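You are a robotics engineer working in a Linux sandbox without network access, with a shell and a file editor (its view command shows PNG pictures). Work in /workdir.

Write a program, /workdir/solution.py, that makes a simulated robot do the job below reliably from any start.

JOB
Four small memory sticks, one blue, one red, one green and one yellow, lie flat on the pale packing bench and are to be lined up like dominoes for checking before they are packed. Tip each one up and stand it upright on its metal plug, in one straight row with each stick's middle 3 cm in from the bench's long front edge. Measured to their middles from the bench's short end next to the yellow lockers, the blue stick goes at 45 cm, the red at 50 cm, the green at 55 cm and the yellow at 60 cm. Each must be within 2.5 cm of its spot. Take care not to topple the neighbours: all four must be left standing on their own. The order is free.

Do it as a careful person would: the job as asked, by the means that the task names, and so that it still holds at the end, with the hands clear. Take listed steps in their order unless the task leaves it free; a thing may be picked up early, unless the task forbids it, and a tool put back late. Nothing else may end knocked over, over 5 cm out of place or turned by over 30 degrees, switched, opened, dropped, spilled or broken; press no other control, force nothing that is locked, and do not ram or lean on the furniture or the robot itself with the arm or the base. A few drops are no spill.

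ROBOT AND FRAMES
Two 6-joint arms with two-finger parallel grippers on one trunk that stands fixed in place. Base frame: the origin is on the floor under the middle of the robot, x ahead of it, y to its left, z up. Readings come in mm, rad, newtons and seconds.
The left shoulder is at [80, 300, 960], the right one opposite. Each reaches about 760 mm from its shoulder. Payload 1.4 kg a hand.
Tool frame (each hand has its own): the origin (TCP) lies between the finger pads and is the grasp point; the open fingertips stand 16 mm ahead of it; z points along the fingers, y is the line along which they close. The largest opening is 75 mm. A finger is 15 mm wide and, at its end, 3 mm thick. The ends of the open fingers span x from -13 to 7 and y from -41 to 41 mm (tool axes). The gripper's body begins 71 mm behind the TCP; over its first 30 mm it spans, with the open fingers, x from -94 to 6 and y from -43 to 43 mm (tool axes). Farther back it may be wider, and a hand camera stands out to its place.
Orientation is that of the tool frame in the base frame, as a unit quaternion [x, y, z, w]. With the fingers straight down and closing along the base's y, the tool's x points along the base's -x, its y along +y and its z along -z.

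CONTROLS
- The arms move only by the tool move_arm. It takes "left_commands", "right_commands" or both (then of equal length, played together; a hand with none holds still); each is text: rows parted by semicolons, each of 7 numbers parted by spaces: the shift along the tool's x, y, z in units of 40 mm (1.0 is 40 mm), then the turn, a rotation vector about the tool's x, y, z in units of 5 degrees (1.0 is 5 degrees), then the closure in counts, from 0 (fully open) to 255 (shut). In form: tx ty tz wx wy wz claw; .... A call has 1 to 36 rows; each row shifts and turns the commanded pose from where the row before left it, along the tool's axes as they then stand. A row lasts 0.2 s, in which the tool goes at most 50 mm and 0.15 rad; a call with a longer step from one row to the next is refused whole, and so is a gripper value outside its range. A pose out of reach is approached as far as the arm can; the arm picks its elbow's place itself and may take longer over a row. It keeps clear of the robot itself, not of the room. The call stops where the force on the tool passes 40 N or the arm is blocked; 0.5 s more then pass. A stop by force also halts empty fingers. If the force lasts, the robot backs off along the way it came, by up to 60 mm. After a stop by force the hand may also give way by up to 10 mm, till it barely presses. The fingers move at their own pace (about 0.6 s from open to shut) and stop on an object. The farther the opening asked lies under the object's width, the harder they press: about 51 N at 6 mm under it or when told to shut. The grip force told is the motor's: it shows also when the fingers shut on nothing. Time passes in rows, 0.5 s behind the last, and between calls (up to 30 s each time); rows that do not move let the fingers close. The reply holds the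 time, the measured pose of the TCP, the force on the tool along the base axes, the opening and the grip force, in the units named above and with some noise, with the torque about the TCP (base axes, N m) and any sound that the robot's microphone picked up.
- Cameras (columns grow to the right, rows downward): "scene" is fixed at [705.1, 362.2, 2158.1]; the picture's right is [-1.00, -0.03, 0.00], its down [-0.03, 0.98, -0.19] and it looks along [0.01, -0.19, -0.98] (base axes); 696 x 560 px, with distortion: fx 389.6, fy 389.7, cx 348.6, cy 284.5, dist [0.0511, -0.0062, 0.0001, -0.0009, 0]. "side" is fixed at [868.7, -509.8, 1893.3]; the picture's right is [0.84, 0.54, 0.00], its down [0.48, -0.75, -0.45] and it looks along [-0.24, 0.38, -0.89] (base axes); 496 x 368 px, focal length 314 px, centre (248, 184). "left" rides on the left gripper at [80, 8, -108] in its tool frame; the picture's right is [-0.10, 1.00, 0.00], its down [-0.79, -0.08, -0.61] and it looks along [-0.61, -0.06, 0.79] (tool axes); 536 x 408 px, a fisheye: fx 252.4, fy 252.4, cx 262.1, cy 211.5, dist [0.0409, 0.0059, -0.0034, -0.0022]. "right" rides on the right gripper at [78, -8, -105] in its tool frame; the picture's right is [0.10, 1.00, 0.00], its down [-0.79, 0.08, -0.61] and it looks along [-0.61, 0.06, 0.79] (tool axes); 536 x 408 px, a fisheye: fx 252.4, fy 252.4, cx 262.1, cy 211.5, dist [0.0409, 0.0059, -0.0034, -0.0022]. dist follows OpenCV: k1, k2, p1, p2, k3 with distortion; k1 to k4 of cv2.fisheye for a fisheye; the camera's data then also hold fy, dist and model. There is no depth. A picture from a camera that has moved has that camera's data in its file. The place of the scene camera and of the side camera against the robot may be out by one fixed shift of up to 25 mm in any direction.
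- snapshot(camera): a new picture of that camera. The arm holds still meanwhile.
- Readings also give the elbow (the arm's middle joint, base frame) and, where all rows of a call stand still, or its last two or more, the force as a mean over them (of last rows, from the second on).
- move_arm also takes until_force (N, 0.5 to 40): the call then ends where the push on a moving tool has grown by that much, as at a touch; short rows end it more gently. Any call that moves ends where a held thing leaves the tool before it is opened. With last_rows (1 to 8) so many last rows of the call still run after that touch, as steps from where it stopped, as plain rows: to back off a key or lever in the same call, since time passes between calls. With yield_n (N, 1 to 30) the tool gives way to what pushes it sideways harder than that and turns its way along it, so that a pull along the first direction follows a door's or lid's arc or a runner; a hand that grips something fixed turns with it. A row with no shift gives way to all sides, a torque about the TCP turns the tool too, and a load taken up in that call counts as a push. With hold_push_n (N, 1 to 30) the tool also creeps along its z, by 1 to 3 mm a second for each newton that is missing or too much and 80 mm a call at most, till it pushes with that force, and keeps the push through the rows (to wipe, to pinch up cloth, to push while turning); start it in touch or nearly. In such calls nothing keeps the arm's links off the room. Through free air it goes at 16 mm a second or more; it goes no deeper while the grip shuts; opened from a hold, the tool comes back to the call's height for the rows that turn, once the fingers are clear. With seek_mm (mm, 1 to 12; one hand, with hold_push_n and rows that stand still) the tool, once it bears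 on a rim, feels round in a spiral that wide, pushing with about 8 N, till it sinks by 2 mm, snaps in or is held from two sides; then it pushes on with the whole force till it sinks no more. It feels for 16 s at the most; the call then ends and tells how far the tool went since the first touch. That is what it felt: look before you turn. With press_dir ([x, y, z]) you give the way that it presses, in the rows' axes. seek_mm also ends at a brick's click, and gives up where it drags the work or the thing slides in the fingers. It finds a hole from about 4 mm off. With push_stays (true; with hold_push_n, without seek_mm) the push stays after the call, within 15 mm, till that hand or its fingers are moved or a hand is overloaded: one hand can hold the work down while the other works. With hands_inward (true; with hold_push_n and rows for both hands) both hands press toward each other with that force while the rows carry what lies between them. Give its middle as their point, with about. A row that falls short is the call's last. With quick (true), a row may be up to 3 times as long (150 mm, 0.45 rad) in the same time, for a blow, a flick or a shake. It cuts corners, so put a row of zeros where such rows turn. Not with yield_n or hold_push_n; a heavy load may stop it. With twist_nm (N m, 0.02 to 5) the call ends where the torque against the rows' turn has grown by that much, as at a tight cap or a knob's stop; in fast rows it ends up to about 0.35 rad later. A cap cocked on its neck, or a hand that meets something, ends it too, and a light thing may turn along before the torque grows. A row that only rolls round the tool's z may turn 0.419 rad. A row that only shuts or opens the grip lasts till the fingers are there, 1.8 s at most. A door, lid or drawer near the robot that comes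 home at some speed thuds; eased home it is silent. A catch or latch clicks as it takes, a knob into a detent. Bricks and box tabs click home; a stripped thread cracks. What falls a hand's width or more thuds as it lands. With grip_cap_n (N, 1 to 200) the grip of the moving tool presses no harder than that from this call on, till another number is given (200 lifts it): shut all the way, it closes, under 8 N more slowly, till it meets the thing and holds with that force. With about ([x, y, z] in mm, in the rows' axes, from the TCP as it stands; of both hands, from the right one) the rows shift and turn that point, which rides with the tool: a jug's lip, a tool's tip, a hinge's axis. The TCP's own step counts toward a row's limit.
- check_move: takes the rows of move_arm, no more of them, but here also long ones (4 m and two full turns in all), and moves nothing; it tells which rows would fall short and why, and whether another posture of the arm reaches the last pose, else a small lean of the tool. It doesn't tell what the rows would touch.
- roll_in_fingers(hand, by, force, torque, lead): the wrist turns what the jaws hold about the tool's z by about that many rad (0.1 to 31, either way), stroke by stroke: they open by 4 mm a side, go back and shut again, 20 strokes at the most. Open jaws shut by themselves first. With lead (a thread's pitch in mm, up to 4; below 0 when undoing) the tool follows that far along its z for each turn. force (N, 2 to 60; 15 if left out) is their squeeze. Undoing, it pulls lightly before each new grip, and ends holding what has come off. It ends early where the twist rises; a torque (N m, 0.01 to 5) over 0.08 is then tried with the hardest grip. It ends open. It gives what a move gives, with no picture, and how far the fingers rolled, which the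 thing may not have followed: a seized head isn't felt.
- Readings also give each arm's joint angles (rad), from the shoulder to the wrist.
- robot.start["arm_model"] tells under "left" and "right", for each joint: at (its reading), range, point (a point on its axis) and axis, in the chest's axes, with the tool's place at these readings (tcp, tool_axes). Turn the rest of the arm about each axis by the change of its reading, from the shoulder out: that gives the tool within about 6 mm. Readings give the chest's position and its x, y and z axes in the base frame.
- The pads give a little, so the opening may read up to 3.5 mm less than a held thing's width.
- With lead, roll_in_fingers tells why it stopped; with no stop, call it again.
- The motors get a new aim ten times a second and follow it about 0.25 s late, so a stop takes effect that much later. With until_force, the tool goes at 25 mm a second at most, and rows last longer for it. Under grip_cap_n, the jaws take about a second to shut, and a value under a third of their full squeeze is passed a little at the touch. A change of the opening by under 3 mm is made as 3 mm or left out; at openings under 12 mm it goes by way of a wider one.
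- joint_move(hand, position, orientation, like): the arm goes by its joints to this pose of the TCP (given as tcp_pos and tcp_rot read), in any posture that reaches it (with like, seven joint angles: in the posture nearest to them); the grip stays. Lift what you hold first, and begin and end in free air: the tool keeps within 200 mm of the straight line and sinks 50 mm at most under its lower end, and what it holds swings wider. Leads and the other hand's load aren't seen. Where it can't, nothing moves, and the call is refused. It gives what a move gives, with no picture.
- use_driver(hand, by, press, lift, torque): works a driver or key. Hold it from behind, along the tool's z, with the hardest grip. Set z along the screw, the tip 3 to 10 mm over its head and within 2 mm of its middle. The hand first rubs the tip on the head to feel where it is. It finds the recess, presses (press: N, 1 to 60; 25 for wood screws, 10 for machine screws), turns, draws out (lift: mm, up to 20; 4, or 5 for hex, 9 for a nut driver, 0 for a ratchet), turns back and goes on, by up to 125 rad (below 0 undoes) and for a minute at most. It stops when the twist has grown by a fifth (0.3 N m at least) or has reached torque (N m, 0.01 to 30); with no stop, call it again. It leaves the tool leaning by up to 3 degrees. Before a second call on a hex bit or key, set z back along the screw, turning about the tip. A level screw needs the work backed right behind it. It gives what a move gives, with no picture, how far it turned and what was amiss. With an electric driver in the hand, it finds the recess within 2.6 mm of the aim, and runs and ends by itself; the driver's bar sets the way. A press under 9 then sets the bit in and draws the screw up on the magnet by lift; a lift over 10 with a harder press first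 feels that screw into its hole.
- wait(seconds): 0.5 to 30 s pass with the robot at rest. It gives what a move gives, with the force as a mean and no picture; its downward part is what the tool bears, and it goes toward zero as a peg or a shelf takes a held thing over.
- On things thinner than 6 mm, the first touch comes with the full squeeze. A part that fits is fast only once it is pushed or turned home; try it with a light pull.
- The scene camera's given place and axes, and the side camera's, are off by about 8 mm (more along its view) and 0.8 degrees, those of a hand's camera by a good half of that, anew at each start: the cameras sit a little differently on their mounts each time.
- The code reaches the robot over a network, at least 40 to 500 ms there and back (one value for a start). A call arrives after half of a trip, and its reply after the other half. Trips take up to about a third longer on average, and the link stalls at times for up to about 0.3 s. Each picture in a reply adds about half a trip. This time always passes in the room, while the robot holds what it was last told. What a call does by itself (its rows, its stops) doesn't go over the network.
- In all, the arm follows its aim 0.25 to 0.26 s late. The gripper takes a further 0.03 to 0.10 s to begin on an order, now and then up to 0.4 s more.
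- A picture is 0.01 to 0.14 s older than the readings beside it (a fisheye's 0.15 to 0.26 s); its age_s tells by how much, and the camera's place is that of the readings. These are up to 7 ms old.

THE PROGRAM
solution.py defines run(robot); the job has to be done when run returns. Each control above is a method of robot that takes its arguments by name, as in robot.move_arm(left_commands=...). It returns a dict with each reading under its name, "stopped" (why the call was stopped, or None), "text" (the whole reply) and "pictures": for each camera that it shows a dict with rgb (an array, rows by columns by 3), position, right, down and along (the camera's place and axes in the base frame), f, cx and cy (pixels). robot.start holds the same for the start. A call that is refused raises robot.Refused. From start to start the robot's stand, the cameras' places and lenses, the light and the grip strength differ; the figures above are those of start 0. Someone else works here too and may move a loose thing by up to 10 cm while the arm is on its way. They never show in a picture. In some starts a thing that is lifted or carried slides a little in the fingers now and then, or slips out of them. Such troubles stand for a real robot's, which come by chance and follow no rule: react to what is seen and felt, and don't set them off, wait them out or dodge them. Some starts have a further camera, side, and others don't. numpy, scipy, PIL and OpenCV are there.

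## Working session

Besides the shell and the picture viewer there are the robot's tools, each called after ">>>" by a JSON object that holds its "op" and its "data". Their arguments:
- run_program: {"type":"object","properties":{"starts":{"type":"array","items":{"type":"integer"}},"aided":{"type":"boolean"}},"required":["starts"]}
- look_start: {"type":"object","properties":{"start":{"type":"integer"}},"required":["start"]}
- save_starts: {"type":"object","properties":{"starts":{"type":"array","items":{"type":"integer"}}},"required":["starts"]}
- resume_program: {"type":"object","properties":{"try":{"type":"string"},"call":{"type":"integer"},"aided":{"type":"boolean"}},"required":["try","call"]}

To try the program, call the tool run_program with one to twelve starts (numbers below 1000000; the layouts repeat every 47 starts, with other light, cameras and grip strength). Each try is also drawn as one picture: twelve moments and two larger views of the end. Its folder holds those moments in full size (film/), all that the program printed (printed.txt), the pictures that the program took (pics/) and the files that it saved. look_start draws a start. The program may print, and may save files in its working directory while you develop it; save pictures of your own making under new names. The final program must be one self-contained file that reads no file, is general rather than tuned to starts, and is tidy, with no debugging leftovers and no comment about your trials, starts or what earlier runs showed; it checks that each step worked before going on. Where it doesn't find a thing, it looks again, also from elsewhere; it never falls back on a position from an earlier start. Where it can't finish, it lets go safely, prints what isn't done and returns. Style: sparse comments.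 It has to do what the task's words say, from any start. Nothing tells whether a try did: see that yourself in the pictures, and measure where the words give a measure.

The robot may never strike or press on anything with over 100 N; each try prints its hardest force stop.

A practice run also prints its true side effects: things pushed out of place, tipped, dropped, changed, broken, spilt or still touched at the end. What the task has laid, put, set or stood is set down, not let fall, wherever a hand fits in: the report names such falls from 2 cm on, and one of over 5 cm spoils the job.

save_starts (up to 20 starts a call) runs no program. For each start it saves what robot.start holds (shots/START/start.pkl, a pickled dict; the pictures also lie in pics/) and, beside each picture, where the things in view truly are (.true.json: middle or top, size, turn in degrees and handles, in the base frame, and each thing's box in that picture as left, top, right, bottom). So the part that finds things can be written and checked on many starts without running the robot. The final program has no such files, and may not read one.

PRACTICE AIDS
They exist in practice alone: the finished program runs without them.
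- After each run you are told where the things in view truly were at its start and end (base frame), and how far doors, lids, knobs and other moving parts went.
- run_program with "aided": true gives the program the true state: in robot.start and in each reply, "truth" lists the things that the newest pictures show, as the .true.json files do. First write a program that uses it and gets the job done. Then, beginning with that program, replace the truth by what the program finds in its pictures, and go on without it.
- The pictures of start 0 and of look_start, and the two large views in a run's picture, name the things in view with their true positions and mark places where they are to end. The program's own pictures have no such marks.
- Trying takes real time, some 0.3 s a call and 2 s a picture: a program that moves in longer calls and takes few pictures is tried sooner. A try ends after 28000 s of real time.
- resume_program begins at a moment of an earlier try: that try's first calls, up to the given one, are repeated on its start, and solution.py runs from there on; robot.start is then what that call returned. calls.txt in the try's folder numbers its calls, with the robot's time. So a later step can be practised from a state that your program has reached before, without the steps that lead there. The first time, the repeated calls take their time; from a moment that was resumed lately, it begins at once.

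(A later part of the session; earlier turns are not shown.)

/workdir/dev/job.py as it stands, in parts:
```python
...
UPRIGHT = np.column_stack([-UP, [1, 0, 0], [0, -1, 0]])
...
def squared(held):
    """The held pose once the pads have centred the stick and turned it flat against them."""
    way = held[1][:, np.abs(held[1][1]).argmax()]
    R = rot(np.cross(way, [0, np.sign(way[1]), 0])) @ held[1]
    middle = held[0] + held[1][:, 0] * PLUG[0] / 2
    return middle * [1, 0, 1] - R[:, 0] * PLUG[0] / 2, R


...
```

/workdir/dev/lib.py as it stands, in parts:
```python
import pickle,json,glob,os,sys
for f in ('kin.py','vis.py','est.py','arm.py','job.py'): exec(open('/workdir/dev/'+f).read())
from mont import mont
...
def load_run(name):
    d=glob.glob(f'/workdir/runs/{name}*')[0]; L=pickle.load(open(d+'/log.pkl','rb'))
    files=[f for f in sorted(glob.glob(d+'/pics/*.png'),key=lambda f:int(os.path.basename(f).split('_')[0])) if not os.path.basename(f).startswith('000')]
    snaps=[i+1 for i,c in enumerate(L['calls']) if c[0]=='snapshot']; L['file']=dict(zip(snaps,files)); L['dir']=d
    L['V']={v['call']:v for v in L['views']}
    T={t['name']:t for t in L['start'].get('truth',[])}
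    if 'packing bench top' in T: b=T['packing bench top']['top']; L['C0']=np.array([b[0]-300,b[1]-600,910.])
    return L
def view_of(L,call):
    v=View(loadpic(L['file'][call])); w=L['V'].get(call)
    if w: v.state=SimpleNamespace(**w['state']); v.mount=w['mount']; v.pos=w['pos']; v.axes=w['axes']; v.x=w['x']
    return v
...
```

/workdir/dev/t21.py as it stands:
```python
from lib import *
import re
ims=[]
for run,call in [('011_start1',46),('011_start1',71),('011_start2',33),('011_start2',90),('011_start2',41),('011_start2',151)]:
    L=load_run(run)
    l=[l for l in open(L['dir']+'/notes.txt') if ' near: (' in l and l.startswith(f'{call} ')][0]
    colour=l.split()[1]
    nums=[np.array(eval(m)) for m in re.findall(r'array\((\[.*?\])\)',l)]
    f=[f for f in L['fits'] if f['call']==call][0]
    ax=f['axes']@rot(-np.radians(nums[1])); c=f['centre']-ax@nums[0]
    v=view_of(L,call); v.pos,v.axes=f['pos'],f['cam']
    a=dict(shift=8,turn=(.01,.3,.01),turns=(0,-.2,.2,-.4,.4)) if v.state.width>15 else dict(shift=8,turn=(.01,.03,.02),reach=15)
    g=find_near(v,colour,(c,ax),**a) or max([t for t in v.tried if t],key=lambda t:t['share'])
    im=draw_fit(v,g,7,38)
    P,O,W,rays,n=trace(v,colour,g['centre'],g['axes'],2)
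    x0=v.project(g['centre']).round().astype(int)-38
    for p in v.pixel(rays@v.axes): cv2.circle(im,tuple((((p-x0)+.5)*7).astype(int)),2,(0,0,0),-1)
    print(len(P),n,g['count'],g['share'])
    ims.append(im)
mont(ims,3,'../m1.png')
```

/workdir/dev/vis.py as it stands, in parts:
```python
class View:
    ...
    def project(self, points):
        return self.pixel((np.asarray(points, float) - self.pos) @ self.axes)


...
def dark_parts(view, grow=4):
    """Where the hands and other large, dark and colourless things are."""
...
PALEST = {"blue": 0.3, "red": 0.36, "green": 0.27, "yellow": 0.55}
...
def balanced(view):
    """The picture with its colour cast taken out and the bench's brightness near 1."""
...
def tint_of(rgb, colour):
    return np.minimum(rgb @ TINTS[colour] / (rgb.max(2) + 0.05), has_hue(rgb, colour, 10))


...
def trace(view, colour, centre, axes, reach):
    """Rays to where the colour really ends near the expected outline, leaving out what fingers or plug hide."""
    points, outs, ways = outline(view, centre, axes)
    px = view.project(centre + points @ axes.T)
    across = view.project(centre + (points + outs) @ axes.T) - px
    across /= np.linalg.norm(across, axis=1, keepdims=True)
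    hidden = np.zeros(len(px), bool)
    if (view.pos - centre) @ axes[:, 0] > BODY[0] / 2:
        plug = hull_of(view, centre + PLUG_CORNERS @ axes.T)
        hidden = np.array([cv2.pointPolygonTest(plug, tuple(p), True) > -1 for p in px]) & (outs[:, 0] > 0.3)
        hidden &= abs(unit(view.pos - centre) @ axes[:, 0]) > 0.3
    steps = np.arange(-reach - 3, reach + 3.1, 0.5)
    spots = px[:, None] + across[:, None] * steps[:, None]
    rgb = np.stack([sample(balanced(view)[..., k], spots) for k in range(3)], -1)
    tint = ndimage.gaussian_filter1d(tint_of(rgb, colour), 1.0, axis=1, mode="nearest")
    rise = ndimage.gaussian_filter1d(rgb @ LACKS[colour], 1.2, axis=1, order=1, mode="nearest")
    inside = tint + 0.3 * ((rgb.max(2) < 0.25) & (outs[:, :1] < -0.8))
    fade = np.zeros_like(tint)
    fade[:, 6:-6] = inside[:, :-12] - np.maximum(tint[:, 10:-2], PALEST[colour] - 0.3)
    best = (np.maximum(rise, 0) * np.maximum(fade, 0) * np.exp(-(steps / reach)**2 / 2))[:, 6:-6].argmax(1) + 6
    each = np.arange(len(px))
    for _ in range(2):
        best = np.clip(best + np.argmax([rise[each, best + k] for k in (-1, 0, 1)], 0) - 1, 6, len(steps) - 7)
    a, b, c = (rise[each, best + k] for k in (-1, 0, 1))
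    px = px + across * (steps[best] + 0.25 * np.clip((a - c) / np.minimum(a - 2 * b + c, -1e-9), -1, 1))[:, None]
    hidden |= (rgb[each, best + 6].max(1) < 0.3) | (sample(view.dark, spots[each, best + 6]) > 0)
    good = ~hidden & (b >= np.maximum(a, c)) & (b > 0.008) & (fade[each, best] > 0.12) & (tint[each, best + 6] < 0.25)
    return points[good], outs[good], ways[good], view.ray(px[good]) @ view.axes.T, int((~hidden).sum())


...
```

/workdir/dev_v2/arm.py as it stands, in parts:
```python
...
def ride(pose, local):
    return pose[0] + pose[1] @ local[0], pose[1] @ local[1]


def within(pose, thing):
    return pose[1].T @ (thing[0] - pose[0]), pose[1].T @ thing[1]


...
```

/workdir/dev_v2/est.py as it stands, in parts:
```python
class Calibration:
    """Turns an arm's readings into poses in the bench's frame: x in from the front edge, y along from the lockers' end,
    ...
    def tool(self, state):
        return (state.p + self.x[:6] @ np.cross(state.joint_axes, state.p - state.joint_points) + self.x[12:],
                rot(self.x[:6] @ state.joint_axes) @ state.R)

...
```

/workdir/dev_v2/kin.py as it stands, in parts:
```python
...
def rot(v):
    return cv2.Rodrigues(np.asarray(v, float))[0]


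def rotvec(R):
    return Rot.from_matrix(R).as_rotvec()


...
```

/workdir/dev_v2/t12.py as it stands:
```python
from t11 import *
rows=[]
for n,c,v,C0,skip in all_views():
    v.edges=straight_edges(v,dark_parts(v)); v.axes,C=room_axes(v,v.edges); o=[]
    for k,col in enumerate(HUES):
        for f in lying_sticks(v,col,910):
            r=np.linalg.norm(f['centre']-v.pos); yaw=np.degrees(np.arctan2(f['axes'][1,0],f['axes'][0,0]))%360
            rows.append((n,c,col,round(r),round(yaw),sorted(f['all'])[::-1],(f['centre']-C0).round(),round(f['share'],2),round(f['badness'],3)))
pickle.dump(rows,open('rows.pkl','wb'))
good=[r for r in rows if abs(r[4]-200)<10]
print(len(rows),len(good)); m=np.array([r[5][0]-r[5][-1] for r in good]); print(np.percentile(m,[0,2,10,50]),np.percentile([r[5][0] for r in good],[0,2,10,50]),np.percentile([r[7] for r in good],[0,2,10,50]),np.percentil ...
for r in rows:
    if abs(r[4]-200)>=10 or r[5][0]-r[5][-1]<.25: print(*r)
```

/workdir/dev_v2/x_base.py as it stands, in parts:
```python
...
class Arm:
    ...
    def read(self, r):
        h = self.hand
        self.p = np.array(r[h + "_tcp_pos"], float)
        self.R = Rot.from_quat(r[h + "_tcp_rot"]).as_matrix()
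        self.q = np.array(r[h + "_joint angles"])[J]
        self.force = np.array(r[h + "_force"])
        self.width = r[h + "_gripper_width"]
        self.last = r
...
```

```bash
cd /workdir/dev; cat > t22.py <<'E'
from lib import *
L=load_run('011_start1'); v=view_of(L,71); f=[f for f in L['fits'] if f['call']==71][0]; v.pos,v.axes=f['pos'],f['cam']
x,y=v.project(f['centre']).round().astype(int); print(x,y)
b=balanced(v); t=tint_of(b,'yellow'); h=cv2.cvtColor(b,cv2.COLOR_RGB2HSV)[...,0]
np.set_printoptions(precision=2,linewidth=250,suppress=True)
for r in (y-10,y+12,y+22):
    for k in range(3): print(b[r,x-12:x+20,k])
    print('t',t[r,x-12:x+20]); print('h',h[r,x-12:x+20].round()); print('d',dark_parts(v,0)[r,x-12:x+20]*1); print()
E
python t22.py
```

```text
272 127
[0.25 0.25 0.25 0.25 0.26 0.26 0.26 0.25 0.25 0.25 0.26 0.27 0.34 0.42 0.49 0.53 0.55 0.55 0.53 0.5  0.48 0.47 0.47 0.47 0.46 0.46 0.46 0.47 0.47 0.46 0.46 0.47]
[0.23 0.24 0.24 0.24 0.25 0.25 0.25 0.24 0.24 0.24 0.23 0.23 0.27 0.33 0.38 0.4  0.41 0.43 0.44 0.44 0.44 0.44 0.44 0.44 0.43 0.43 0.43 0.43 0.44 0.44 0.44 0.44]
[0.23 0.24 0.23 0.24 0.24 0.24 0.24 0.23 0.23 0.23 0.2  0.16 0.16 0.16 0.15 0.15 0.16 0.21 0.28 0.33 0.38 0.4  0.4  0.4  0.4  0.39 0.39 0.39 0.39 0.39 0.4  0.4 ]
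t [0.   0.   0.   0.   0.   0.   0.05 0.04 0.04 0.07 0.15 0.28 0.39 0.48 0.54 0.57 0.56 0.48 0.37 0.25 0.16 0.11 0.11 0.11 0.11 0.11 0.11 0.12 0.12 0.12 0.11 0.11]
h [ 4.  5. 11.  9. 15. 16. 36. 41. 27. 27. 33. 36. 38. 39. 40. 40. 39. 39. 39. 38. 36. 32. 32. 34. 34. 31. 32. 33. 38. 40. 38. 36.]
d [1 1 1 1 1 1 1 1 1 1 1 0 0 0 0 0 0 0 0 0 0 0 0 0 0 0 0 0 0 0 0 0]

[0.95 0.95 0.94 0.92 0.91 0.92 0.93 0.94 0.93 0.95 0.95 0.92 0.89 0.87 0.85 0.83 0.81 0.78 0.72 0.68 0.61 0.46 0.34 0.38 0.46 0.5  0.51 0.51 0.51 0.52 0.52 0.52]
[0.95 0.94 0.93 0.92 0.91 0.92 0.92 0.9  0.85 0.83 0.81 0.77 0.72 0.69 0.66 0.64 0.63 0.6  0.56 0.54 0.5  0.38 0.29 0.35 0.44 0.49 0.49 0.5  0.5  0.49 0.5  0.5 ]
[0.94 0.93 0.92 0.9  0.9  0.89 0.87 0.77 0.61 0.47 0.36 0.26 0.18 0.13 0.11 0.1  0.12 0.13 0.14 0.21 0.26 0.22 0.19 0.29 0.41 0.45 0.45 0.45 0.45 0.46 0.46 0.46]
t [0.01 0.02 0.02 0.02 0.02 0.02 0.06 0.15 0.3  0.43 0.53 0.61 0.68 0.72 0.74 0.74 0.72 0.7  0.66 0.57 0.46 0.41 0.33 0.17 0.09 0.08 0.09 0.1  0.09 0.09 0.09 0.09]
h [67. 51. 48. 57. 60. 52. 45. 45. 46. 46. 46. 46. 46. 45. 45. 44. 44. 44. 43. 42. 41. 41. 40. 39. 41. 43. 42. 44. 42. 37. 35. 34.]
d [0 0 0 0 0 0 0 0 0 0 0 0 0 0 0 0 0 0 0 0 0 0 0 0 0 0 0 0 0 0 0 0]

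[0.95 0.95 0.95 0.95 0.93 0.94 0.95 0.96 0.96 0.95 0.95 0.95 0.93 0.9  0.88 0.87 0.86 0.84 0.79 0.72 0.67 0.59 0.43 0.24 0.12 0.1  0.15 0.26 0.39 0.48 0.5  0.51]
[0.97 0.97 0.96 0.96 0.95 0.95 0.94 0.94 0.92 0.89 0.86 0.83 0.78 0.73 0.71 0.69 0.68 0.66 0.62 0.56 0.52 0.46 0.35 0.2  0.11 0.1  0.16 0.26 0.39 0.46 0.49 0.49]
[0.97 0.96 0.96 0.96 0.94 0.94 0.93 0.89 0.8  0.64 0.49 0.39 0.28 0.19 0.14 0.12 0.12 0.13 0.13 0.12 0.15 0.18 0.14 0.05 0.02 0.05 0.11 0.22 0.35 0.43 0.46 0.46]
t [-0.01 -0.01 -0.01 -0.01 -0.    0.    0.01  0.06  0.15  0.29  0.42  0.51  0.6   0.67  0.72  0.73  0.73  0.72  0.71  0.69  0.64  0.56  0.53  0.58  0.58  0.36  0.21  0.14  0.09  0.08  0.06  0.07]
h [180. 168. 186. 191. 161. 130.  44.  43.  46.  47.  48.  47.  46.  46.  46.  46.  45.  45.  45.  44.  42.  41.  42.  47.  54.  64.  66.  60.  52.  42.  36.  36.]
d [0 0 0 0 0 0 0 0 0 0 0 0 0 0 0 0 0 0 0 0 0 0 0 0 0 0 0 0 0 0 0 0]
```

```bash
cd /workdir/dev; python - <<'E'
s=open('vis.py').read()
s=s.replace('np.maximum(tint[:, 10:-2], PALEST[colour] - 0.3)','tint[:, 10:-2]')
s=s.replace('''    tint = ndimage.gaussian_filter1d(tint_of(rgb, colour), 1.0, axis=1, mode="nearest")
''','''    tint, value = tint_of(rgb, colour), rgb.max(2)
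    murky = value < 0.4 * np.median(value[tint >= min(0.3, tint.max())])
    tint = ndimage.gaussian_filter1d(tint * ~murky, 1.0, axis=1, mode="nearest")
''')
s=s.replace('inside = tint + 0.3 * ((rgb.max(2) < 0.25) & (outs[:, :1] < -0.8))','inside = tint + 0.3 * ((murky | (value < 0.25)) & (outs[:, :1] < -0.8))')
s=s.replace('hidden |= (rgb[each, best + 6].max(1) < 0.3) |','hidden |= (value[each, best + 6] < 0.3) |')
s=s.replace('int((~hidden).sum())','int((good | ~hidden & ~murky.any(1)).sum())')
open('vis.py','w').write(s)
E
python t12.py 2>&1 | head -4; python t21.py;  python t20.py 011_start1 011_start2 011_start3 011_start4 011_start5 011_start6 010_start0 | grep " L "; cd ../dev_v2; sed -i 's#/workdir/dev/#/workdir/dev_v2/#' lib.py; python t12.py | head -3
```

```text
218 216
[0.08 0.21 0.41 1.33] [0.26 0.28 0.33 1.23] [0.76 0.87 0.95 1.  ] [0.02 0.03 0.04 0.06]
006 11 red 372 266 [0.78, 0.0] [ 87. 853.  35.] 0.87 0.053
006 17 blue 395 200 [0.3, 0.15] [59. 92. 10.] 1.0 0.03
56 65 47 0.7580645161290323
56 61 51 0.864406779661017
72 83 63 0.7590361445783133
61 90 56 0.6222222222222222
71 73 53 0.726027397260274
64 89 62 0.6888888888888889
011_start1 46 yellow L [ -5.4 -40.5  -7.6] [  0.2 -17.3  -0. ] ['35', '0.32'] -> (array([ 4.76,  3.56, -8.84]), array([ 0.3 , -3.29,  0.01]), 47, 0.76) [None, 0.93, 0.76, 0.74] 0.09 
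011_start1 53 yellow L [ -1.  -23.1  -7.8] [  0.1 -10.2  -0. ] ['43', '0.44'] -> (array([ 3.9 , -2.05, -8.45]), array([ 0.23, -4.57, -0.01]), 52, 0.84) [None, 0.79, 0.79, 0.84] 0.08 
011_start1 60 yellow L [  0.9 -16.   -7.9] [ -0.1 -10.   -0. ] ['38', '0.41'] -> (array([ 4.84,  1.45, -8.3 ]), array([ 0.2 , -4.35,  0.02]), 54, 0.89) [None, 0.87, 0.89, 0.87] 0.08 
011_start1 71 yellow L [ -0.5 -20.1  -8.4] [-0.  -8.9 -0. ] ['36', '0.38'] -> (array([ 4.55,  1.15, -8.79]), array([ 0.22, -3.61, -0.01]), 51, 0.86) [None, 0.86, 0.75, 0.74] 0.08 
011_start2 33 yellow L [ 2.3  1.4 -0. ] [-1.2  5.4 -0.2] ['50', '0.6'] -> (array([ 1.79, -2.35, -0.17]), array([-1.58,  4.18, -0.36]), 63, 0.76) [0.57, 0.65, 0.77, 0.62, 0.76] 0.12 
011_start2 35 yellow L [-1.9  0.9  1.2] [-1.  -5.5 -0.2] ['74', '0.73'] -> (array([-1.98, -2.74,  1.01]), array([-1.04, -5.8 ,  0.  ]), 82, 0.82) [0.76, 0.78, 0.74, 0.77, 0.82] 0.12 
011_start2 41 yellow L [0.4 0.2 1.1] [0.6 1.7 0.8] ['55', '0.64'] -> (array([0.47, 0.37, 1.57]), array([0.12, 3.78, 0.67]), 53, 0.73) [0.73, 0.73] 0.06 
011_start2 90 green L [5.7 6.2 2.4] [ 0.   0.3 -0.1] ['56', '0.62'] -> (array([5.88, 6.8 , 2.43]), array([ 0.04,  0.25, -0.02]), 56, 0.62) [0.62, 0.62, 0.62, 0.62, 0.4, 0.6] 0.12 
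011_start2 151 red L [5.8 6.6 2.4] [ 0.3 -1.  -0.1] ['61', '0.66'] -> (array([6.22, 7.72, 2.5 ]), array([ 0.3 , -0.98, -0.04]), 62, 0.69) [0.67, 0.67, 0.69, 0.67, 0.67, 0.67] 0.12 
011_start5 41 yellow L [0.8 2.3 0.5] [ 0.4  0.  -0. ] ['78', '0.91'] -> (array([-0.27, -8.12,  0.07]), array([ 0.17, -0.43,  0.04]), 82, 0.88) [0.84, 0.82, 0.84, 0.88, 0.73] 0.10 
011_start5 94 green L [-0.6  4.3  0.9] [ 0.1 -1.   0. ] ['68', '0.84'] -> (array([-1.83, -2.34,  0.63]), array([ 0.62, -1.15,  0.04]), 72, 0.89) [0.88, 0.89, 0.86, 0.89, 0.88] 0.10 
010_start0 139 green L [2.3 0.7 0.7] [3.5 0.9 0.1] ['103', '1.0'] -> (array([2.18, 0.38, 0.6 ]), array([1.2 , 1.11, 0.05]), 103, 1.0) [1.0, 1.0] 0.06 
218 216
[0.08 0.21 0.41 1.33] [0.26 0.28 0.33 1.23] [0.76 0.86 0.95 1.  ] [0.02 0.03 0.04 0.06]
006 11 red 372 266 [0.78, 0.0] [ 87. 853.  35.] 0.87 0.053
```

View /workdir/m1.png

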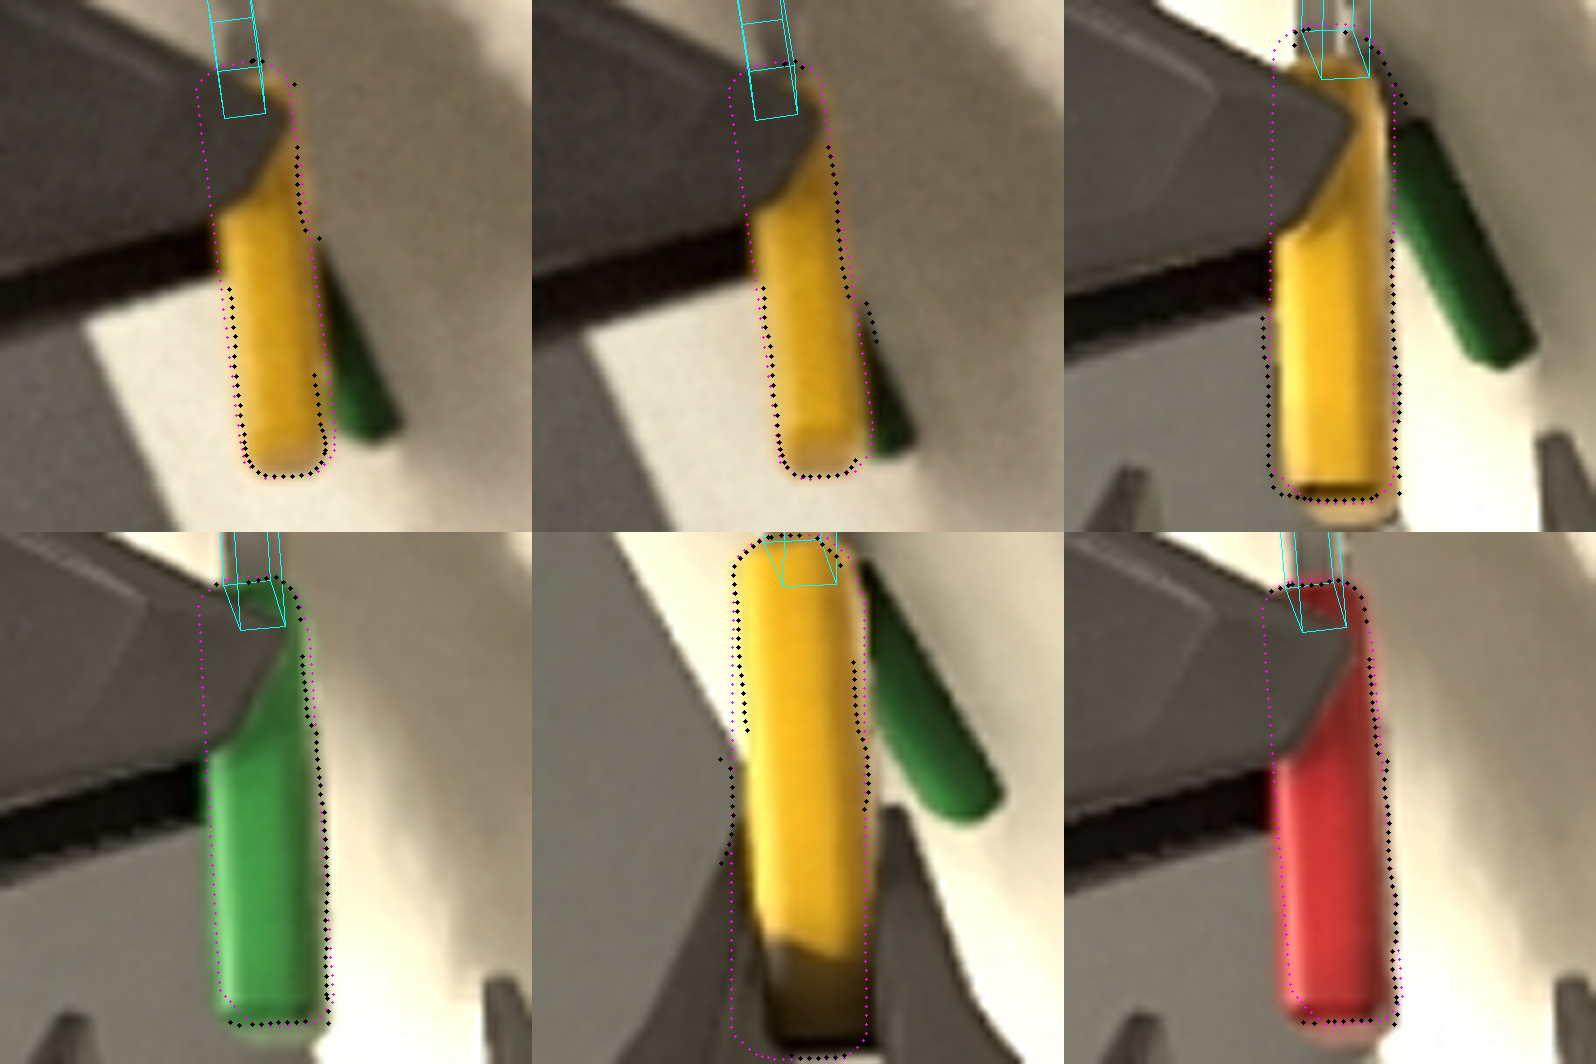

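```bash
cd /workdir/dev; cat > t23.py <<'E'
from lib import *
for run in sys.argv[1:]:
    L=load_run(run)
    for f in L['fits']:
        w=L['V'][f['call']]; st=w['state']
        if st['name']=='left' and st['width']<15:
            c=Calibration(); c.x=w['x']; pose=c.tool(SimpleNamespace(**st))
            h=within(pose,(f['centre'],f['axes']))
            # camera pose at the fit may differ from pose: use the mount
            loc=within((f['pos'],f['cam']),(f['centre'],f['axes']))
            h=ride((w['mount'][0]+c.x[6:9],rot(c.x[9:12])@w['mount'][1]),loc)
            sq=squared(h)
            T=[t for t in L['calls'][f['call']-1][2].get('truth',[]) if 'stick' in t['name'] and abs(t['centre'][2]-940)<25 and t['centre'][2]>925]
            print(run,f['call'],'pos',h[0],'off pads',np.degrees(rotvec(sq[1].T@h[1])),'est tilt',np.degrees(rotvec(f['axes']@UPRIGHT.T)),'w %.1f'%st['width'],[(t['name'][:3],t.get('tilt')) for t in T][-1:])
E
python t23.py 011_start2 011_start3 011_start4 011_start5 011_start6; python - <<'E'
import pickle
L=pickle.load(open('/workdir/runs/011_start3/log.pkl','rb'))
for c in (48,49): print([t for t in L['calls'][c-1][2].get('truth',[]) if 'yellow m' in t['name']])
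E
```

```text
011_start2 41 pos [ 8.   -1.07 13.42] off pads [ 0.61  1.66 -0.  ] est tilt [-52.07  25.88 -34.52] w 8.2 [('yel', 59)]
011_start2 45 pos [ 7.93 -0.25 13.3 ] off pads [ 0.51 -0.54  0.  ] est tilt [-2.25 -0.16  0.3 ] w 8.2 [('yel', 2)]
011_start2 50 pos [ 7.95  0.16 13.01] off pads [ 0.52 -0.49  0.  ] est tilt [-0.08 -0.68  0.03] w 8.2 [('yel', 0)]
011_start2 61 pos [ 8.02  0.17 13.27] off pads [ 0.48 -0.44 -0.  ] est tilt [-0.33 -2.46  0.14] w 8.2 [('yel', 2)]
011_start2 108 pos [ 9.52 -0.67 11.93] off pads [ 1.32  1.06 -0.  ] est tilt [-56.86  26.92 -33.4 ] w 8.2 [('gre', 63)]
011_start2 114 pos [ 9.77 -0.06 18.97] off pads [ 0.57 -0.16 -0.  ] est tilt [-1.09  0.11  0.78] w 8.0 [('gre', 2)]
011_start2 117 pos [ 9.56 -0.67 19.55] off pads [ 0.1  -0.44 -0.  ] est tilt [-0.41 -0.25  0.58] w 8.0 [('gre', 1)]
011_start2 128 pos [ 9.6  -0.4  19.23] off pads [-0.24 -0.21  0.  ] est tilt [-0.64 -1.63  1.09] w 8.0 [('gre', 2)]
011_start2 161 pos [11.34 -0.6  12.41] off pads [ 1.85 -0.67 -0.  ] est tilt [-58.29  26.63 -33.19] w 8.2 [('red', 62)]
011_start2 165 pos [11.41  0.02 14.32] off pads [ 1.21 -0.56 -0.  ] est tilt [0.03 0.06 0.6 ] w 8.0 [('red', 1)]
011_start2 168 pos [11.39 -0.03 14.27] off pads [2.24 1.25 0.  ] est tilt [ 1.43 -0.11 -0.9 ] w 8.0 [('red', 12)]
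011_start2 177 pos [11.11 -0.13 13.76] off pads [ 2.39  1.02 -0.  ] est tilt [ 0.83 -1.65 -0.8 ] w 8.0 [('red', 13)]
011_start3 43 pos [12.9  -0.32 11.81] off pads [ 0.06  0.09 -0.  ] est tilt [-56.95  28.74 -33.48] w 8.1 [('yel', 63)]
011_start3 48 pos [13.47 -0.26 11.49] off pads [0.51 0.16 0.  ] est tilt [-0.04 -0.25 -0.78] w 8.1 [('yel', 1)]
011_start3 55 pos [12.85  0.09 11.14] off pads [0.71 0.05 0.  ] est tilt [-0.08 -0.08 -0.28] w 8.1 [('yel', 0)]
011_start3 68 pos [12.86  0.02 11.39] off pads [0.61 0.13 0.  ] est tilt [-0.26 -1.62  0.07] w 8.1 [('yel', 1)]
011_start3 101 pos [10.38 -0.14 13.67] off pads [-0.12  0.21 -0.  ] est tilt [-57.53  28.25 -33.17] w 8.1 [('gre', 63)]
011_start3 105 pos [ 9.4  -0.26 15.35] off pads [ 0.31  0.23 -0.  ] est tilt [ 0.22  0.01 -0.37] w 8.1 [('gre', 1)]
011_start3 108 pos [ 9.05 -0.38 14.96] off pads [ 0.21 -0.02  0.  ] est tilt [-0.27  0.18  0.25] w 8.1 [('gre', 1)]
011_start3 118 pos [ 9.19 -0.16 14.69] off pads [ 0.12 -0.04 -0.  ] est tilt [-0.8  -1.13  0.36] w 8.1 [('gre', 1)]
011_start3 153 pos [11.18 -0.45 12.67] off pads [-0.13  0.01  0.  ] est tilt [-57.55  28.13 -33.1 ] w 8.1 [('red', 63)]
011_start3 157 pos [10.47 -0.   13.49] off pads [ 0.62 -0.08  0.  ] est tilt [ 0.34 -0.46 -0.47] w 8.1 [('red', 1)]
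011_start3 160 pos [10.22 -0.13 13.32] off pads [ 0.58  0.08 -0.  ] est tilt [ 0.18 -0.01 -0.08] w 8.1 [('red', 0)]
011_start3 169 pos [10.26  0.13 13.07] off pads [0.58 0.09 0.  ] est tilt [-0.57 -1.9  -0.06] w 8.1 [('red', 1)]
011_start3 204 pos [12.49 -0.27 11.97] off pads [-0.27 -0.13  0.  ] est tilt [-57.69  28.44 -33.33] w 8.1 [('blu', 63)]
011_start3 212 pos [11.94 -0.15 11.9 ] off pads [0.52 0.   0.  ] est tilt [ 0.42 -0.21 -0.72] w 8.1 [('blu', 1)]
011_start3 217 pos [11.99  0.15 12.59] off pads [ 0.44 -0.01  0.  ] est tilt [ 0.03 -0.28 -0.09] w 8.1 [('blu', 1)]
011_start3 225 pos [12.17  0.34 12.7 ] off pads [ 0.33 -0.06 -0.  ] est tilt [-0.58 -1.61  0.14] w 8.1 [('blu', 1)]
011_start4 43 pos [ 8.87 -0.89 12.46] off pads [ 0.31  0.38 -0.  ] est tilt [-70.22  26.72 -24.31] w 8.2 [('yel', 75)]
011_start4 47 pos [ 9.62 -0.04 12.72] off pads [ 0.71 -0.06 -0.  ] est tilt [-0.46 -0.99 -0.59] w 8.0 [('yel', 1)]
011_start4 50 pos [ 9.51 -0.37 12.27] off pads [ 0.93 -0.17 -0.  ] est tilt [-0.3  -0.71 -0.31] w 8.0 [('yel', 1)]
011_start4 60 pos [ 8.94 -0.38 12.74] off pads [ 1.07 -0.15  0.  ] est tilt [-0.3  -2.59 -0.38] w 8.0 [('yel', 1)]
011_start4 91 pos [ 9.82 -0.65 12.34] off pads [ 0.54 -0.07  0.  ] est tilt [-70.6   26.63 -23.8 ] w 8.2 [('gre', 74)]
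011_start4 95 pos [ 9.82 -0.25 12.61] off pads [ 0.9   0.01 -0.  ] est tilt [ 0.12 -0.41 -0.3 ] w 8.2 [('gre', 1)]
011_start4 98 pos [ 9.4  -0.29 12.25] off pads [ 1.13  0.02 -0.  ] est tilt [-0.11 -0.71 -0.27] w 8.0 [('gre', 0)]
011_start4 107 pos [ 8.95 -0.38 12.32] off pads [ 1.24 -0.06  0.  ] est tilt [-0.28 -2.48 -0.46] w 8.0 [('gre', 1)]
011_start4 135 pos [ 7.22 -0.73 11.54] off pads [ 0.93  0.07 -0.  ] est tilt [-67.84  32.73 -31.96] w 8.2 [('red', 74)]
011_start4 141 pos [ 6.91 -0.08 11.9 ] off pads [0.96 0.1  0.  ] est tilt [ 0.21  0.76 -0.04] w 8.0 [('red', 0)]
011_start4 147 pos [ 7.34 -0.01 12.02] off pads [1.03 0.03 0.  ] est tilt [-0.21 -0.22 -0.16] w 8.0 [('red', 0)]
011_start4 156 pos [ 7.3  -0.33 11.72] off pads [ 1.09 -0.06 -0.  ] est tilt [-0.69 -2.09 -0.19] w 8.0 [('red', 2)]
011_start4 181 pos [10.32 -0.64 11.85] off pads [ 0.66 -0.27 -0.  ] est tilt [-68.11  32.5  -32.07] w 8.0 [('blu', 74)]
011_start4 187 pos [10.35 -0.14 11.85] off pads [ 1.01 -0.18 -0.  ] est tilt [ 0.18 -0.41 -0.37] w 8.0 [('blu', 1)]
011_start4 190 pos [10.72 -0.16 10.84] off pads [1.34 0.04 0.  ] est tilt [ 0.14 -0.15 -0.21] w 8.0 [('blu', 0)]
011_start4 198 pos [10.57 -0.13 11.14] off pads [ 1.33  0.04 -0.  ] est tilt [-0.2  -1.68 -0.26] w 8.0 [('blu', 1)]
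011_start5 47 pos [ 9.72 -0.59 11.13] off pads [0.85 0.17 0.  ] est tilt [-58.29  27.6  -34.14] w 8.1 [('yel', 63)]
011_start5 53 pos [ 8.51 -0.06 12.26] off pads [ 1.08 -0.07 -0.  ] est tilt [-0.3   0.04 -0.23] w 8.1 [('yel', 1)]
011_start5 57 pos [ 8.93  0.26 12.43] off pads [ 1.06 -0.09 -0.  ] est tilt [-0.11 -0.03  0.16] w 8.1 [('yel', 1)]
011_start5 71 pos [ 9.52 -0.39 11.42] off pads [ 1.27 -0.13  0.  ] est tilt [-0.44 -1.66 -0.17] w 8.1 [('yel', 1)]
011_start5 105 pos [10.83 -0.16 13.25] off pads [ 0.73 -0.27 -0.  ] est tilt [-58.28  26.96 -33.63] w 8.1 [('gre', 63)]
011_start5 111 pos [10.68 -0.39 16.31] off pads [ 0.94  0.07 -0.  ] est tilt [ 0.18 -0.02 -0.15] w 8.1 [('gre', 1)]
011_start5 116 pos [10.18 -0.23 16.61] off pads [ 0.96  0.07 -0.  ] est tilt [0.02 0.18 0.12] w 8.1 [('gre', 2)]
011_start5 125 pos [10.6  -0.19 16.45] off pads [ 0.94  0.08 -0.  ] est tilt [-0.39 -1.35  0.09] w 8.1 [('gre', 1)]
011_start5 156 pos [ 9.78 -0.15 15.32] off pads [ 0.69 -0.16 -0.  ] est tilt [-58.56  27.23 -34.04] w 8.5 [('red', 63)]
011_start5 162 pos [ 9.62 -0.21 15.38] off pads [ 1.08 -0.11 -0.  ] est tilt [ 0.22 -0.04 -0.56] w 8.1 [('red', 1)]
011_start5 167 pos [ 9.76 -0.37 15.44] off pads [ 1.   -0.14 -0.  ] est tilt [-0.05 -0.23  0.04] w 8.1 [('red', 0)]
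011_start5 176 pos [ 9.65 -0.2  15.87] off pads [ 1.3  -0.09 -0.  ] est tilt [-0.62 -1.61 -0.17] w 8.1 [('red', 1)]
011_start5 201 pos [11.78 -0.04 11.36] off pads [ 0.65 -0.48 -0.  ] est tilt [-59.31  27.01 -33.86] w 8.1 [('blu', 63)]
011_start5 205 pos [13.34 -0.07 12.66] off pads [ 1.42 -0.23  0.  ] est tilt [ 0.32 -0.32 -0.89] w 8.1 [('blu', 1)]
011_start5 212 pos [13.16 -0.46 13.  ] off pads [ 1.29 -0.12 -0.  ] est tilt [ 0.1 -0.4  0.2] w 8.1 [('blu', 0)]
011_start5 220 pos [12.77 -0.4  13.32] off pads [ 1.18 -0.06 -0.  ] est tilt [-0.51 -1.81  0.51] w 8.1 [('blu', 1)]
011_start6 38 pos [ 8.86 -0.44 14.72] off pads [-0.04 -0.03  0.  ] est tilt [-58.04  27.73 -33.28] w 8.2 [('yel', 63)]
011_start6 45 pos [ 8.42  0.02 14.75] off pads [-0.14  0.24  0.  ] est tilt [ 0.2  -0.35  0.07] w 8.0 [('yel', 1)]
011_start6 52 pos [ 8.89 -0.11 14.92] off pads [0.61 0.31 0.  ] est tilt [ 0.29 -0.11 -0.95] w 8.0 [('yel', 0)]
011_start6 63 pos [ 8.91 -0.36 14.65] off pads [ 0.56  0.18 -0.  ] est tilt [-0.23 -2.12 -0.99] w 8.0 [('yel', 1)]
011_start6 98 pos [10.21 -0.28 15.94] off pads [-0.21 -0.07 -0.  ] est tilt [-57.26  27.67 -33.18] w 8.0 [('gre', 62)]
011_start6 102 pos [10.4   0.01 15.51] off pads [ 0.54 -0.06  0.  ] est tilt [ 0.45 -0.55 -0.53] w 8.0 [('gre', 1)]
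011_start6 105 pos [ 9.64 -0.31 16.33] off pads [ 0.36  0.04 -0.  ] est tilt [ 0.31 -0.36  0.31] w 8.0 [('gre', 2)]
011_start6 115 pos [ 9.81 -0.14 16.18] off pads [ 0.19  0.01 -0.  ] est tilt [-0.38 -2.31  0.8 ] w 8.0 [('gre', 0)]
011_start6 145 pos [12.82 -0.67 12.68] off pads [ 0.49 -0.16 -0.  ] est tilt [-57.69  27.4  -33.63] w 8.0 [('red', 62)]
011_start6 153 pos [12.54  0.01 12.29] off pads [ 0.42  0.14 -0.  ] est tilt [ 0.36 -0.74  0.06] w 8.0 [('red', 1)]
011_start6 156 pos [12.41 -0.13 12.44] off pads [ 0.29  0.15 -0.  ] est tilt [ 0.29 -0.66  0.12] w 8.0 [('red', 0)]
011_start6 166 pos [12.41 -0.41 12.52] off pads [0.13 0.1  0.  ] est tilt [-0.37 -2.4   0.5 ] w 8.0 [('red', 1)]
011_start6 201 pos [10.58 -0.69 11.85] off pads [ 0.39 -0.12 -0.  ] est tilt [-57.25  27.4  -33.45] w 8.0 [('blu', 62)]
011_start6 205 pos [10.5  -0.01 11.94] off pads [ 0.2   0.16 -0.  ] est tilt [ 0.51 -0.64 -0.06] w 8.0 [('blu', 1)]
011_start6 208 pos [10.39 -0.31 11.85] off pads [ 0.1   0.15 -0.  ] est tilt [ 0.21 -0.64  0.15] w 8.0 [('blu', 1)]
011_start6 218 pos [10.32 -0.04 12.31] off pads [0.69 0.08 0.  ] est tilt [-0.51 -1.94 -0.36] w 8.0 [('blu', 0)]
[{'name': 'yellow memory stick', 'centre': [519.0, 190.0, 955.0], 'size': [18.0, 9.0, 52.0], 'yaw': 180.0, 'tilt': 1, 'foot_top_z': [929.0, 981.0]}]
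[{'name': 'yellow memory stick', 'centre': [519.0, 190.0, 955.0], 'size': [18.0, 9.0, 52.0], 'yaw': 180.0, 'tilt': 1, 'foot_top_z': [929.0, 981.0]}]
```

```bash
cd /workdir/dev; cat > t24.py <<'E'
from lib import *
for run in sys.argv[1:]:
    L=load_run(run); out=[]
    for f in L['fits']:
        w=L['V'][f['call']]; st=w['state']
        mid=f['centre']+f['axes'][:,0]*5.9+L['C0']
        T=[t for t in L['calls'][f['call']-1][2].get('truth',[]) if 'stick' in t['name']]
        if not T: continue
        t=min(T,key=lambda t:np.linalg.norm(mid-t['centre']))
        if np.linalg.norm(mid-t['centre'])<30: out.append((st['name'],round(f['pos'][1]/60)*60,round((t['centre'][1]-L['C0'][1])/50)*50,mid-t['centre'],f['call']))
    print(run,[l for l in open(L['dir']+'/notes.txt') if 'calib' in l])
    keys=sorted({o[:3] for o in out})
    for k in keys:
        d=np.array([o[3] for o in out if o[:3]==k]); print('  ',k,len(d),'err',np.median(d,0).round(1),'sd',d.std(0).round(1))
E
python t24.py 011_start3 011_start5 011_start6
```

```text
011_start3 ['233 calib [ 0.1 -0.5  2.1  0.9 -0.1 -1.1] [-4.8  3.3  3.5] [-468.5  401.2 -905.6] res [0.5 0.8 1.4 2.2] drag [ -2.4 -15.3  -6.7  -6.4  -6.8  -5.    5.2   8.9  10.1   3.6   6.2   5.4]\n', '233 calib [ 0.6  0.3 -0.4 -0.2  0.9  0.2] [ 0.3 -2.2 -7. ] [-482.1  413.3 -910.3] res [0.5 1.1 2.3 3.7] drag [ -1.9 -13.2  -9.5  -3.8  -6.7  -4.1   4.5  12.1   4.9   9.4   6.8   5.7]\n']
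   ('left', 420, 300) 16 err [-1.2  4.7  0.8] sd [1.6 1.1 0.8]
   ('left', 480, 100) 1 err [  4.  -10.6  -4.8] sd [0. 0. 0.]
   ('left', 480, 150) 1 err [ 4.1 -9.8 -5. ] sd [0. 0. 0.]
   ('left', 480, 200) 1 err [ 2.6 -5.2 -3.3] sd [0. 0. 0.]
   ('left', 480, 250) 1 err [ 0.2 -1.1 -1. ] sd [0. 0. 0.]
   ('left', 480, 450) 4 err [ 2.3 10.  -0.2] sd [0.9 0.3 0.5]
   ('left', 480, 500) 4 err [ 2.9  9.8 -0.8] sd [0.6 0.6 0.2]
   ('left', 540, 450) 1 err [ 3.9 12.6 -1.1] sd [0. 0. 0.]
   ('left', 540, 500) 1 err [ 3.  13.6 -0.9] sd [0. 0. 0.]
   ('left', 540, 550) 5 err [ 4.3  9.9 -1.8] sd [1.2 1.7 0.7]
   ('left', 540, 600) 1 err [ 1.6 13.7 -0.9] sd [0. 0. 0.]
   ('left', 600, 600) 4 err [ 5.2 10.9 -3.9] sd [1.8 0.6 0.6]
   ('right', 60, 150) 2 err [-1.3 -4.1 -3. ] sd [10.7 11.2  1.5]
   ('right', 120, 100) 1 err [-0.3  2.1  0.9] sd [0. 0. 0.]
   ('right', 120, 150) 7 err [1.4 3.4 0.5] sd [1.1 0.8 1.1]
   ('right', 120, 200) 2 err [0.2 1.6 0.3] sd [1.1 0.6 1.2]
   ('right', 120, 250) 1 err [-0.6  2.3  1.1] sd [0. 0. 0.]
   ('right', 180, 100) 1 err [ 3.   1.7 -1.7] sd [0. 0. 0.]
   ('right', 180, 150) 1 err [0.1 2.4 0.6] sd [0. 0. 0.]
   ('right', 180, 200) 3 err [-0.6  3.4  0.6] sd [0.6 0.7 0.8]
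   ('right', 180, 250) 4 err [-1.1  4.9  1.4] sd [0.4 1.1 0.2]
   ('right', 180, 450) 1 err [ 2.4 14.4 -3.8] sd [0. 0. 0.]
   ('right', 240, 500) 1 err [ 1.1 13.2 -0.8] sd [0. 0. 0.]
   ('right', 300, 550) 1 err [ 1.7 15.1 -1.3] sd [0. 0. 0.]
   ('right', 360, 600) 1 err [0.7 9.  3. ] sd [0. 0. 0.]
011_start5 ['228 calib [-0.1  0.6  0.  -1.5 -0.5  3.2] [ 0.6 -3.2  0.4] [-488.1  347.8 -906. ] res [ 0.5  1.1  1.7 12.3] drag [ -4.  -13.5  -8.8  -4.7  -9.1  -1.7   3.8  10.3   7.    5.    5.2   7.3]\n', '228 calib [ 0.1  0.3 -0.6 -0.  -0.  -2.3] [ 4.8 -0.9 -7.2] [-484.1  356.1 -910.2] res [0.6 1.1 2.7 9.4] drag [ -3.4 -11.4  -4.6  -7.   -7.4  -6.    3.2   7.7   6.4   6.2   6.7   3. ]\n']
   ('left', 420, 300) 16 err [-0.1  0.2  1.3] sd [1.4 1.4 0.7]
   ('left', 480, 100) 1 err [ 4.6 24.3 -8.7] sd [0. 0. 0.]
   ('left', 480, 150) 1 err [ 5.3 24.2 -9.1] sd [0. 0. 0.]
   ('left', 480, 250) 1 err [  3.3 -21.3  -7.2] sd [0. 0. 0.]
   ('left', 480, 450) 4 err [ 1.5  5.4 -0.2] sd [0.6 0.7 0.3]
   ('left', 480, 500) 4 err [ 2.9  5.  -0.6] sd [1.  0.3 0.4]
   ('left', 540, 450) 1 err [ 3.7  8.  -0.8] sd [0. 0. 0.]
   ('left', 540, 500) 1 err [ 3.2  8.5 -1. ] sd [0. 0. 0.]
   ('left', 540, 550) 5 err [ 4.5  5.  -1.7] sd [1.5 1.3 0.7]
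   ('left', 540, 600) 1 err [ 2.   9.1 -1. ] sd [0. 0. 0.]
   ('left', 600, 600) 4 err [ 2.8  4.9 -2.1] sd [1.2 0.9 0.3]
   ('right', 0, 100) 1 err [ 0.5 -0.5 -2.8] sd [0. 0. 0.]
   ('right', 60, 100) 3 err [ 0.2  1.6 -1.5] sd [0.3 9.9 0.5]
   ('right', 60, 150) 2 err [  0.8 -10.3  -1. ] sd [0.1 9.2 0.2]
   ('right', 60, 200) 1 err [ -1.9 -20.9   1.1] sd [0. 0. 0.]
   ('right', 60, 250) 1 err [ -5.2 -23.5   3.4] sd [0. 0. 0.]
   ('right', 120, 100) 1 err [  3.3 -16.2  -5.3] sd [0. 0. 0.]
   ('right', 120, 150) 3 err [ 0.9  0.9 -1.6] sd [1.6 8.4 2. ]
   ('right', 120, 200) 4 err [ 1.  -0.6 -1.2] sd [0.9 7.4 1.6]
   ('right', 120, 250) 1 err [  2.1 -17.8  -4.3] sd [0. 0. 0.]
   ('right', 180, 100) 1 err [ -0.  -14.6  -0.5] sd [0. 0. 0.]
   ('right', 180, 150) 1 err [  0.3 -15.   -0.5] sd [0. 0. 0.]
   ('right', 180, 200) 1 err [  0.3 -15.3  -0.4] sd [0. 0. 0.]
   ('right', 180, 300) 2 err [ -1.9 -11.8   0.2] sd [2.6 4.9 1.2]
   ('right', 180, 450) 1 err [ 1.5  8.2 -1. ] sd [0. 0. 0.]
   ('right', 240, 300) 2 err [ 0.4 -2.7  0.2] sd [0.5 0.  0.1]
   ('right', 240, 500) 1 err [0.1 1.1 1.3] sd [0. 0. 0.]
   ('right', 300, 550) 1 err [ 1.2  7.6 -0.3] sd [0. 0. 0.]
   ('right', 360, 600) 1 err [1.9 2.5 2.8] sd [0. 0. 0.]
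011_start6 ['226 calib [ 0.1 -0.5  0.9 -4.9  1.4 -2.2] [ 1.2  1.8 -0.6] [-498.6  406.4 -906.2] res [0.5 0.9 1.2 1.7] drag [ -4.9 -10.5  -2.8 -10.   -8.4  -5.4   3.7   8.    5.3   2.1   3.5   3. ]\n', '226 calib [ 0.2  0.7 -0.3  1.1 -0.   1.6] [-1.4 -3.   2.4] [-476.5  411.7 -910.5] res [0.5 1.2 2.3 7.6] drag [ -2.6 -15.2  -3.9  -7.8  -6.3  -5.2   3.5  10.5  11.3   4.9   7.7   4.6]\n']
   ('left', 420, 300) 16 err [-0.2  3.9 -0.3] sd [1.1 1.6 0.7]
   ('left', 480, 100) 1 err [ 2.8 -7.9 -3.9] sd [0. 0. 0.]
   ('left', 480, 150) 1 err [ 2.9 -6.5 -3.6] sd [0. 0. 0.]
   ('left', 480, 200) 1 err [ 0.8 -1.7 -1.4] sd [0. 0. 0.]
   ('left', 480, 250) 1 err [ 0.2 -0.6 -1. ] sd [0. 0. 0.]
   ('left', 480, 450) 4 err [ 1.6  6.5 -0.9] sd [0.7 0.5 0.7]
   ('left', 480, 500) 4 err [ 3.   6.6 -1.4] sd [1.2 0.4 0.7]
   ('left', 540, 450) 1 err [ 4.6  9.4 -1.1] sd [0. 0. 0.]
   ('left', 540, 500) 1 err [ 3.1  9.2 -1.1] sd [0. 0. 0.]
   ('left', 540, 550) 5 err [ 3.9  6.7 -2.1] sd [0.9 1.6 0.8]
   ('left', 540, 600) 1 err [ 2.7 10.1 -1.2] sd [0. 0. 0.]
   ('left', 600, 600) 4 err [ 5.   6.4 -3.8] sd [1.3 0.5 0.5]
   ('right', 60, 100) 3 err [ 0.4  2.8 -0.6] sd [0.2 0.9 0.6]
   ('right', 120, 100) 1 err [0.4 1.7 0.7] sd [0. 0. 0.]
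   ('right', 120, 150) 4 err [ 0.7  2.3 -0.6] sd [0.4 1.  1. ]
   ('right', 120, 200) 4 err [0.3 2.  0.2] sd [0.5 1.2 0.8]
   ('right', 120, 250) 1 err [-0.3  1.2  1.6] sd [0. 0. 0.]
   ('right', 180, 100) 1 err [ 2.   0.6 -1.4] sd [0. 0. 0.]
   ('right', 180, 150) 1 err [ 1.1  0.8 -0.8] sd [0. 0. 0.]
   ('right', 180, 200) 1 err [-3.   0.2  2.3] sd [0. 0. 0.]
   ('right', 180, 250) 4 err [-0.3  4.5  1.3] sd [1.8 2.3 1. ]
   ('right', 180, 450) 1 err [ 0.4 10.9 -2.4] sd [0. 0. 0.]
   ('right', 240, 500) 1 err [-1.   2.9  0.9] sd [0. 0. 0.]
   ('right', 300, 550) 1 err [ 0.4 10.8 -0.6] sd [0. 0. 0.]
   ('right', 360, 600) 1 err [0.3 4.8 3. ] sd [0. 0. 0.]
```

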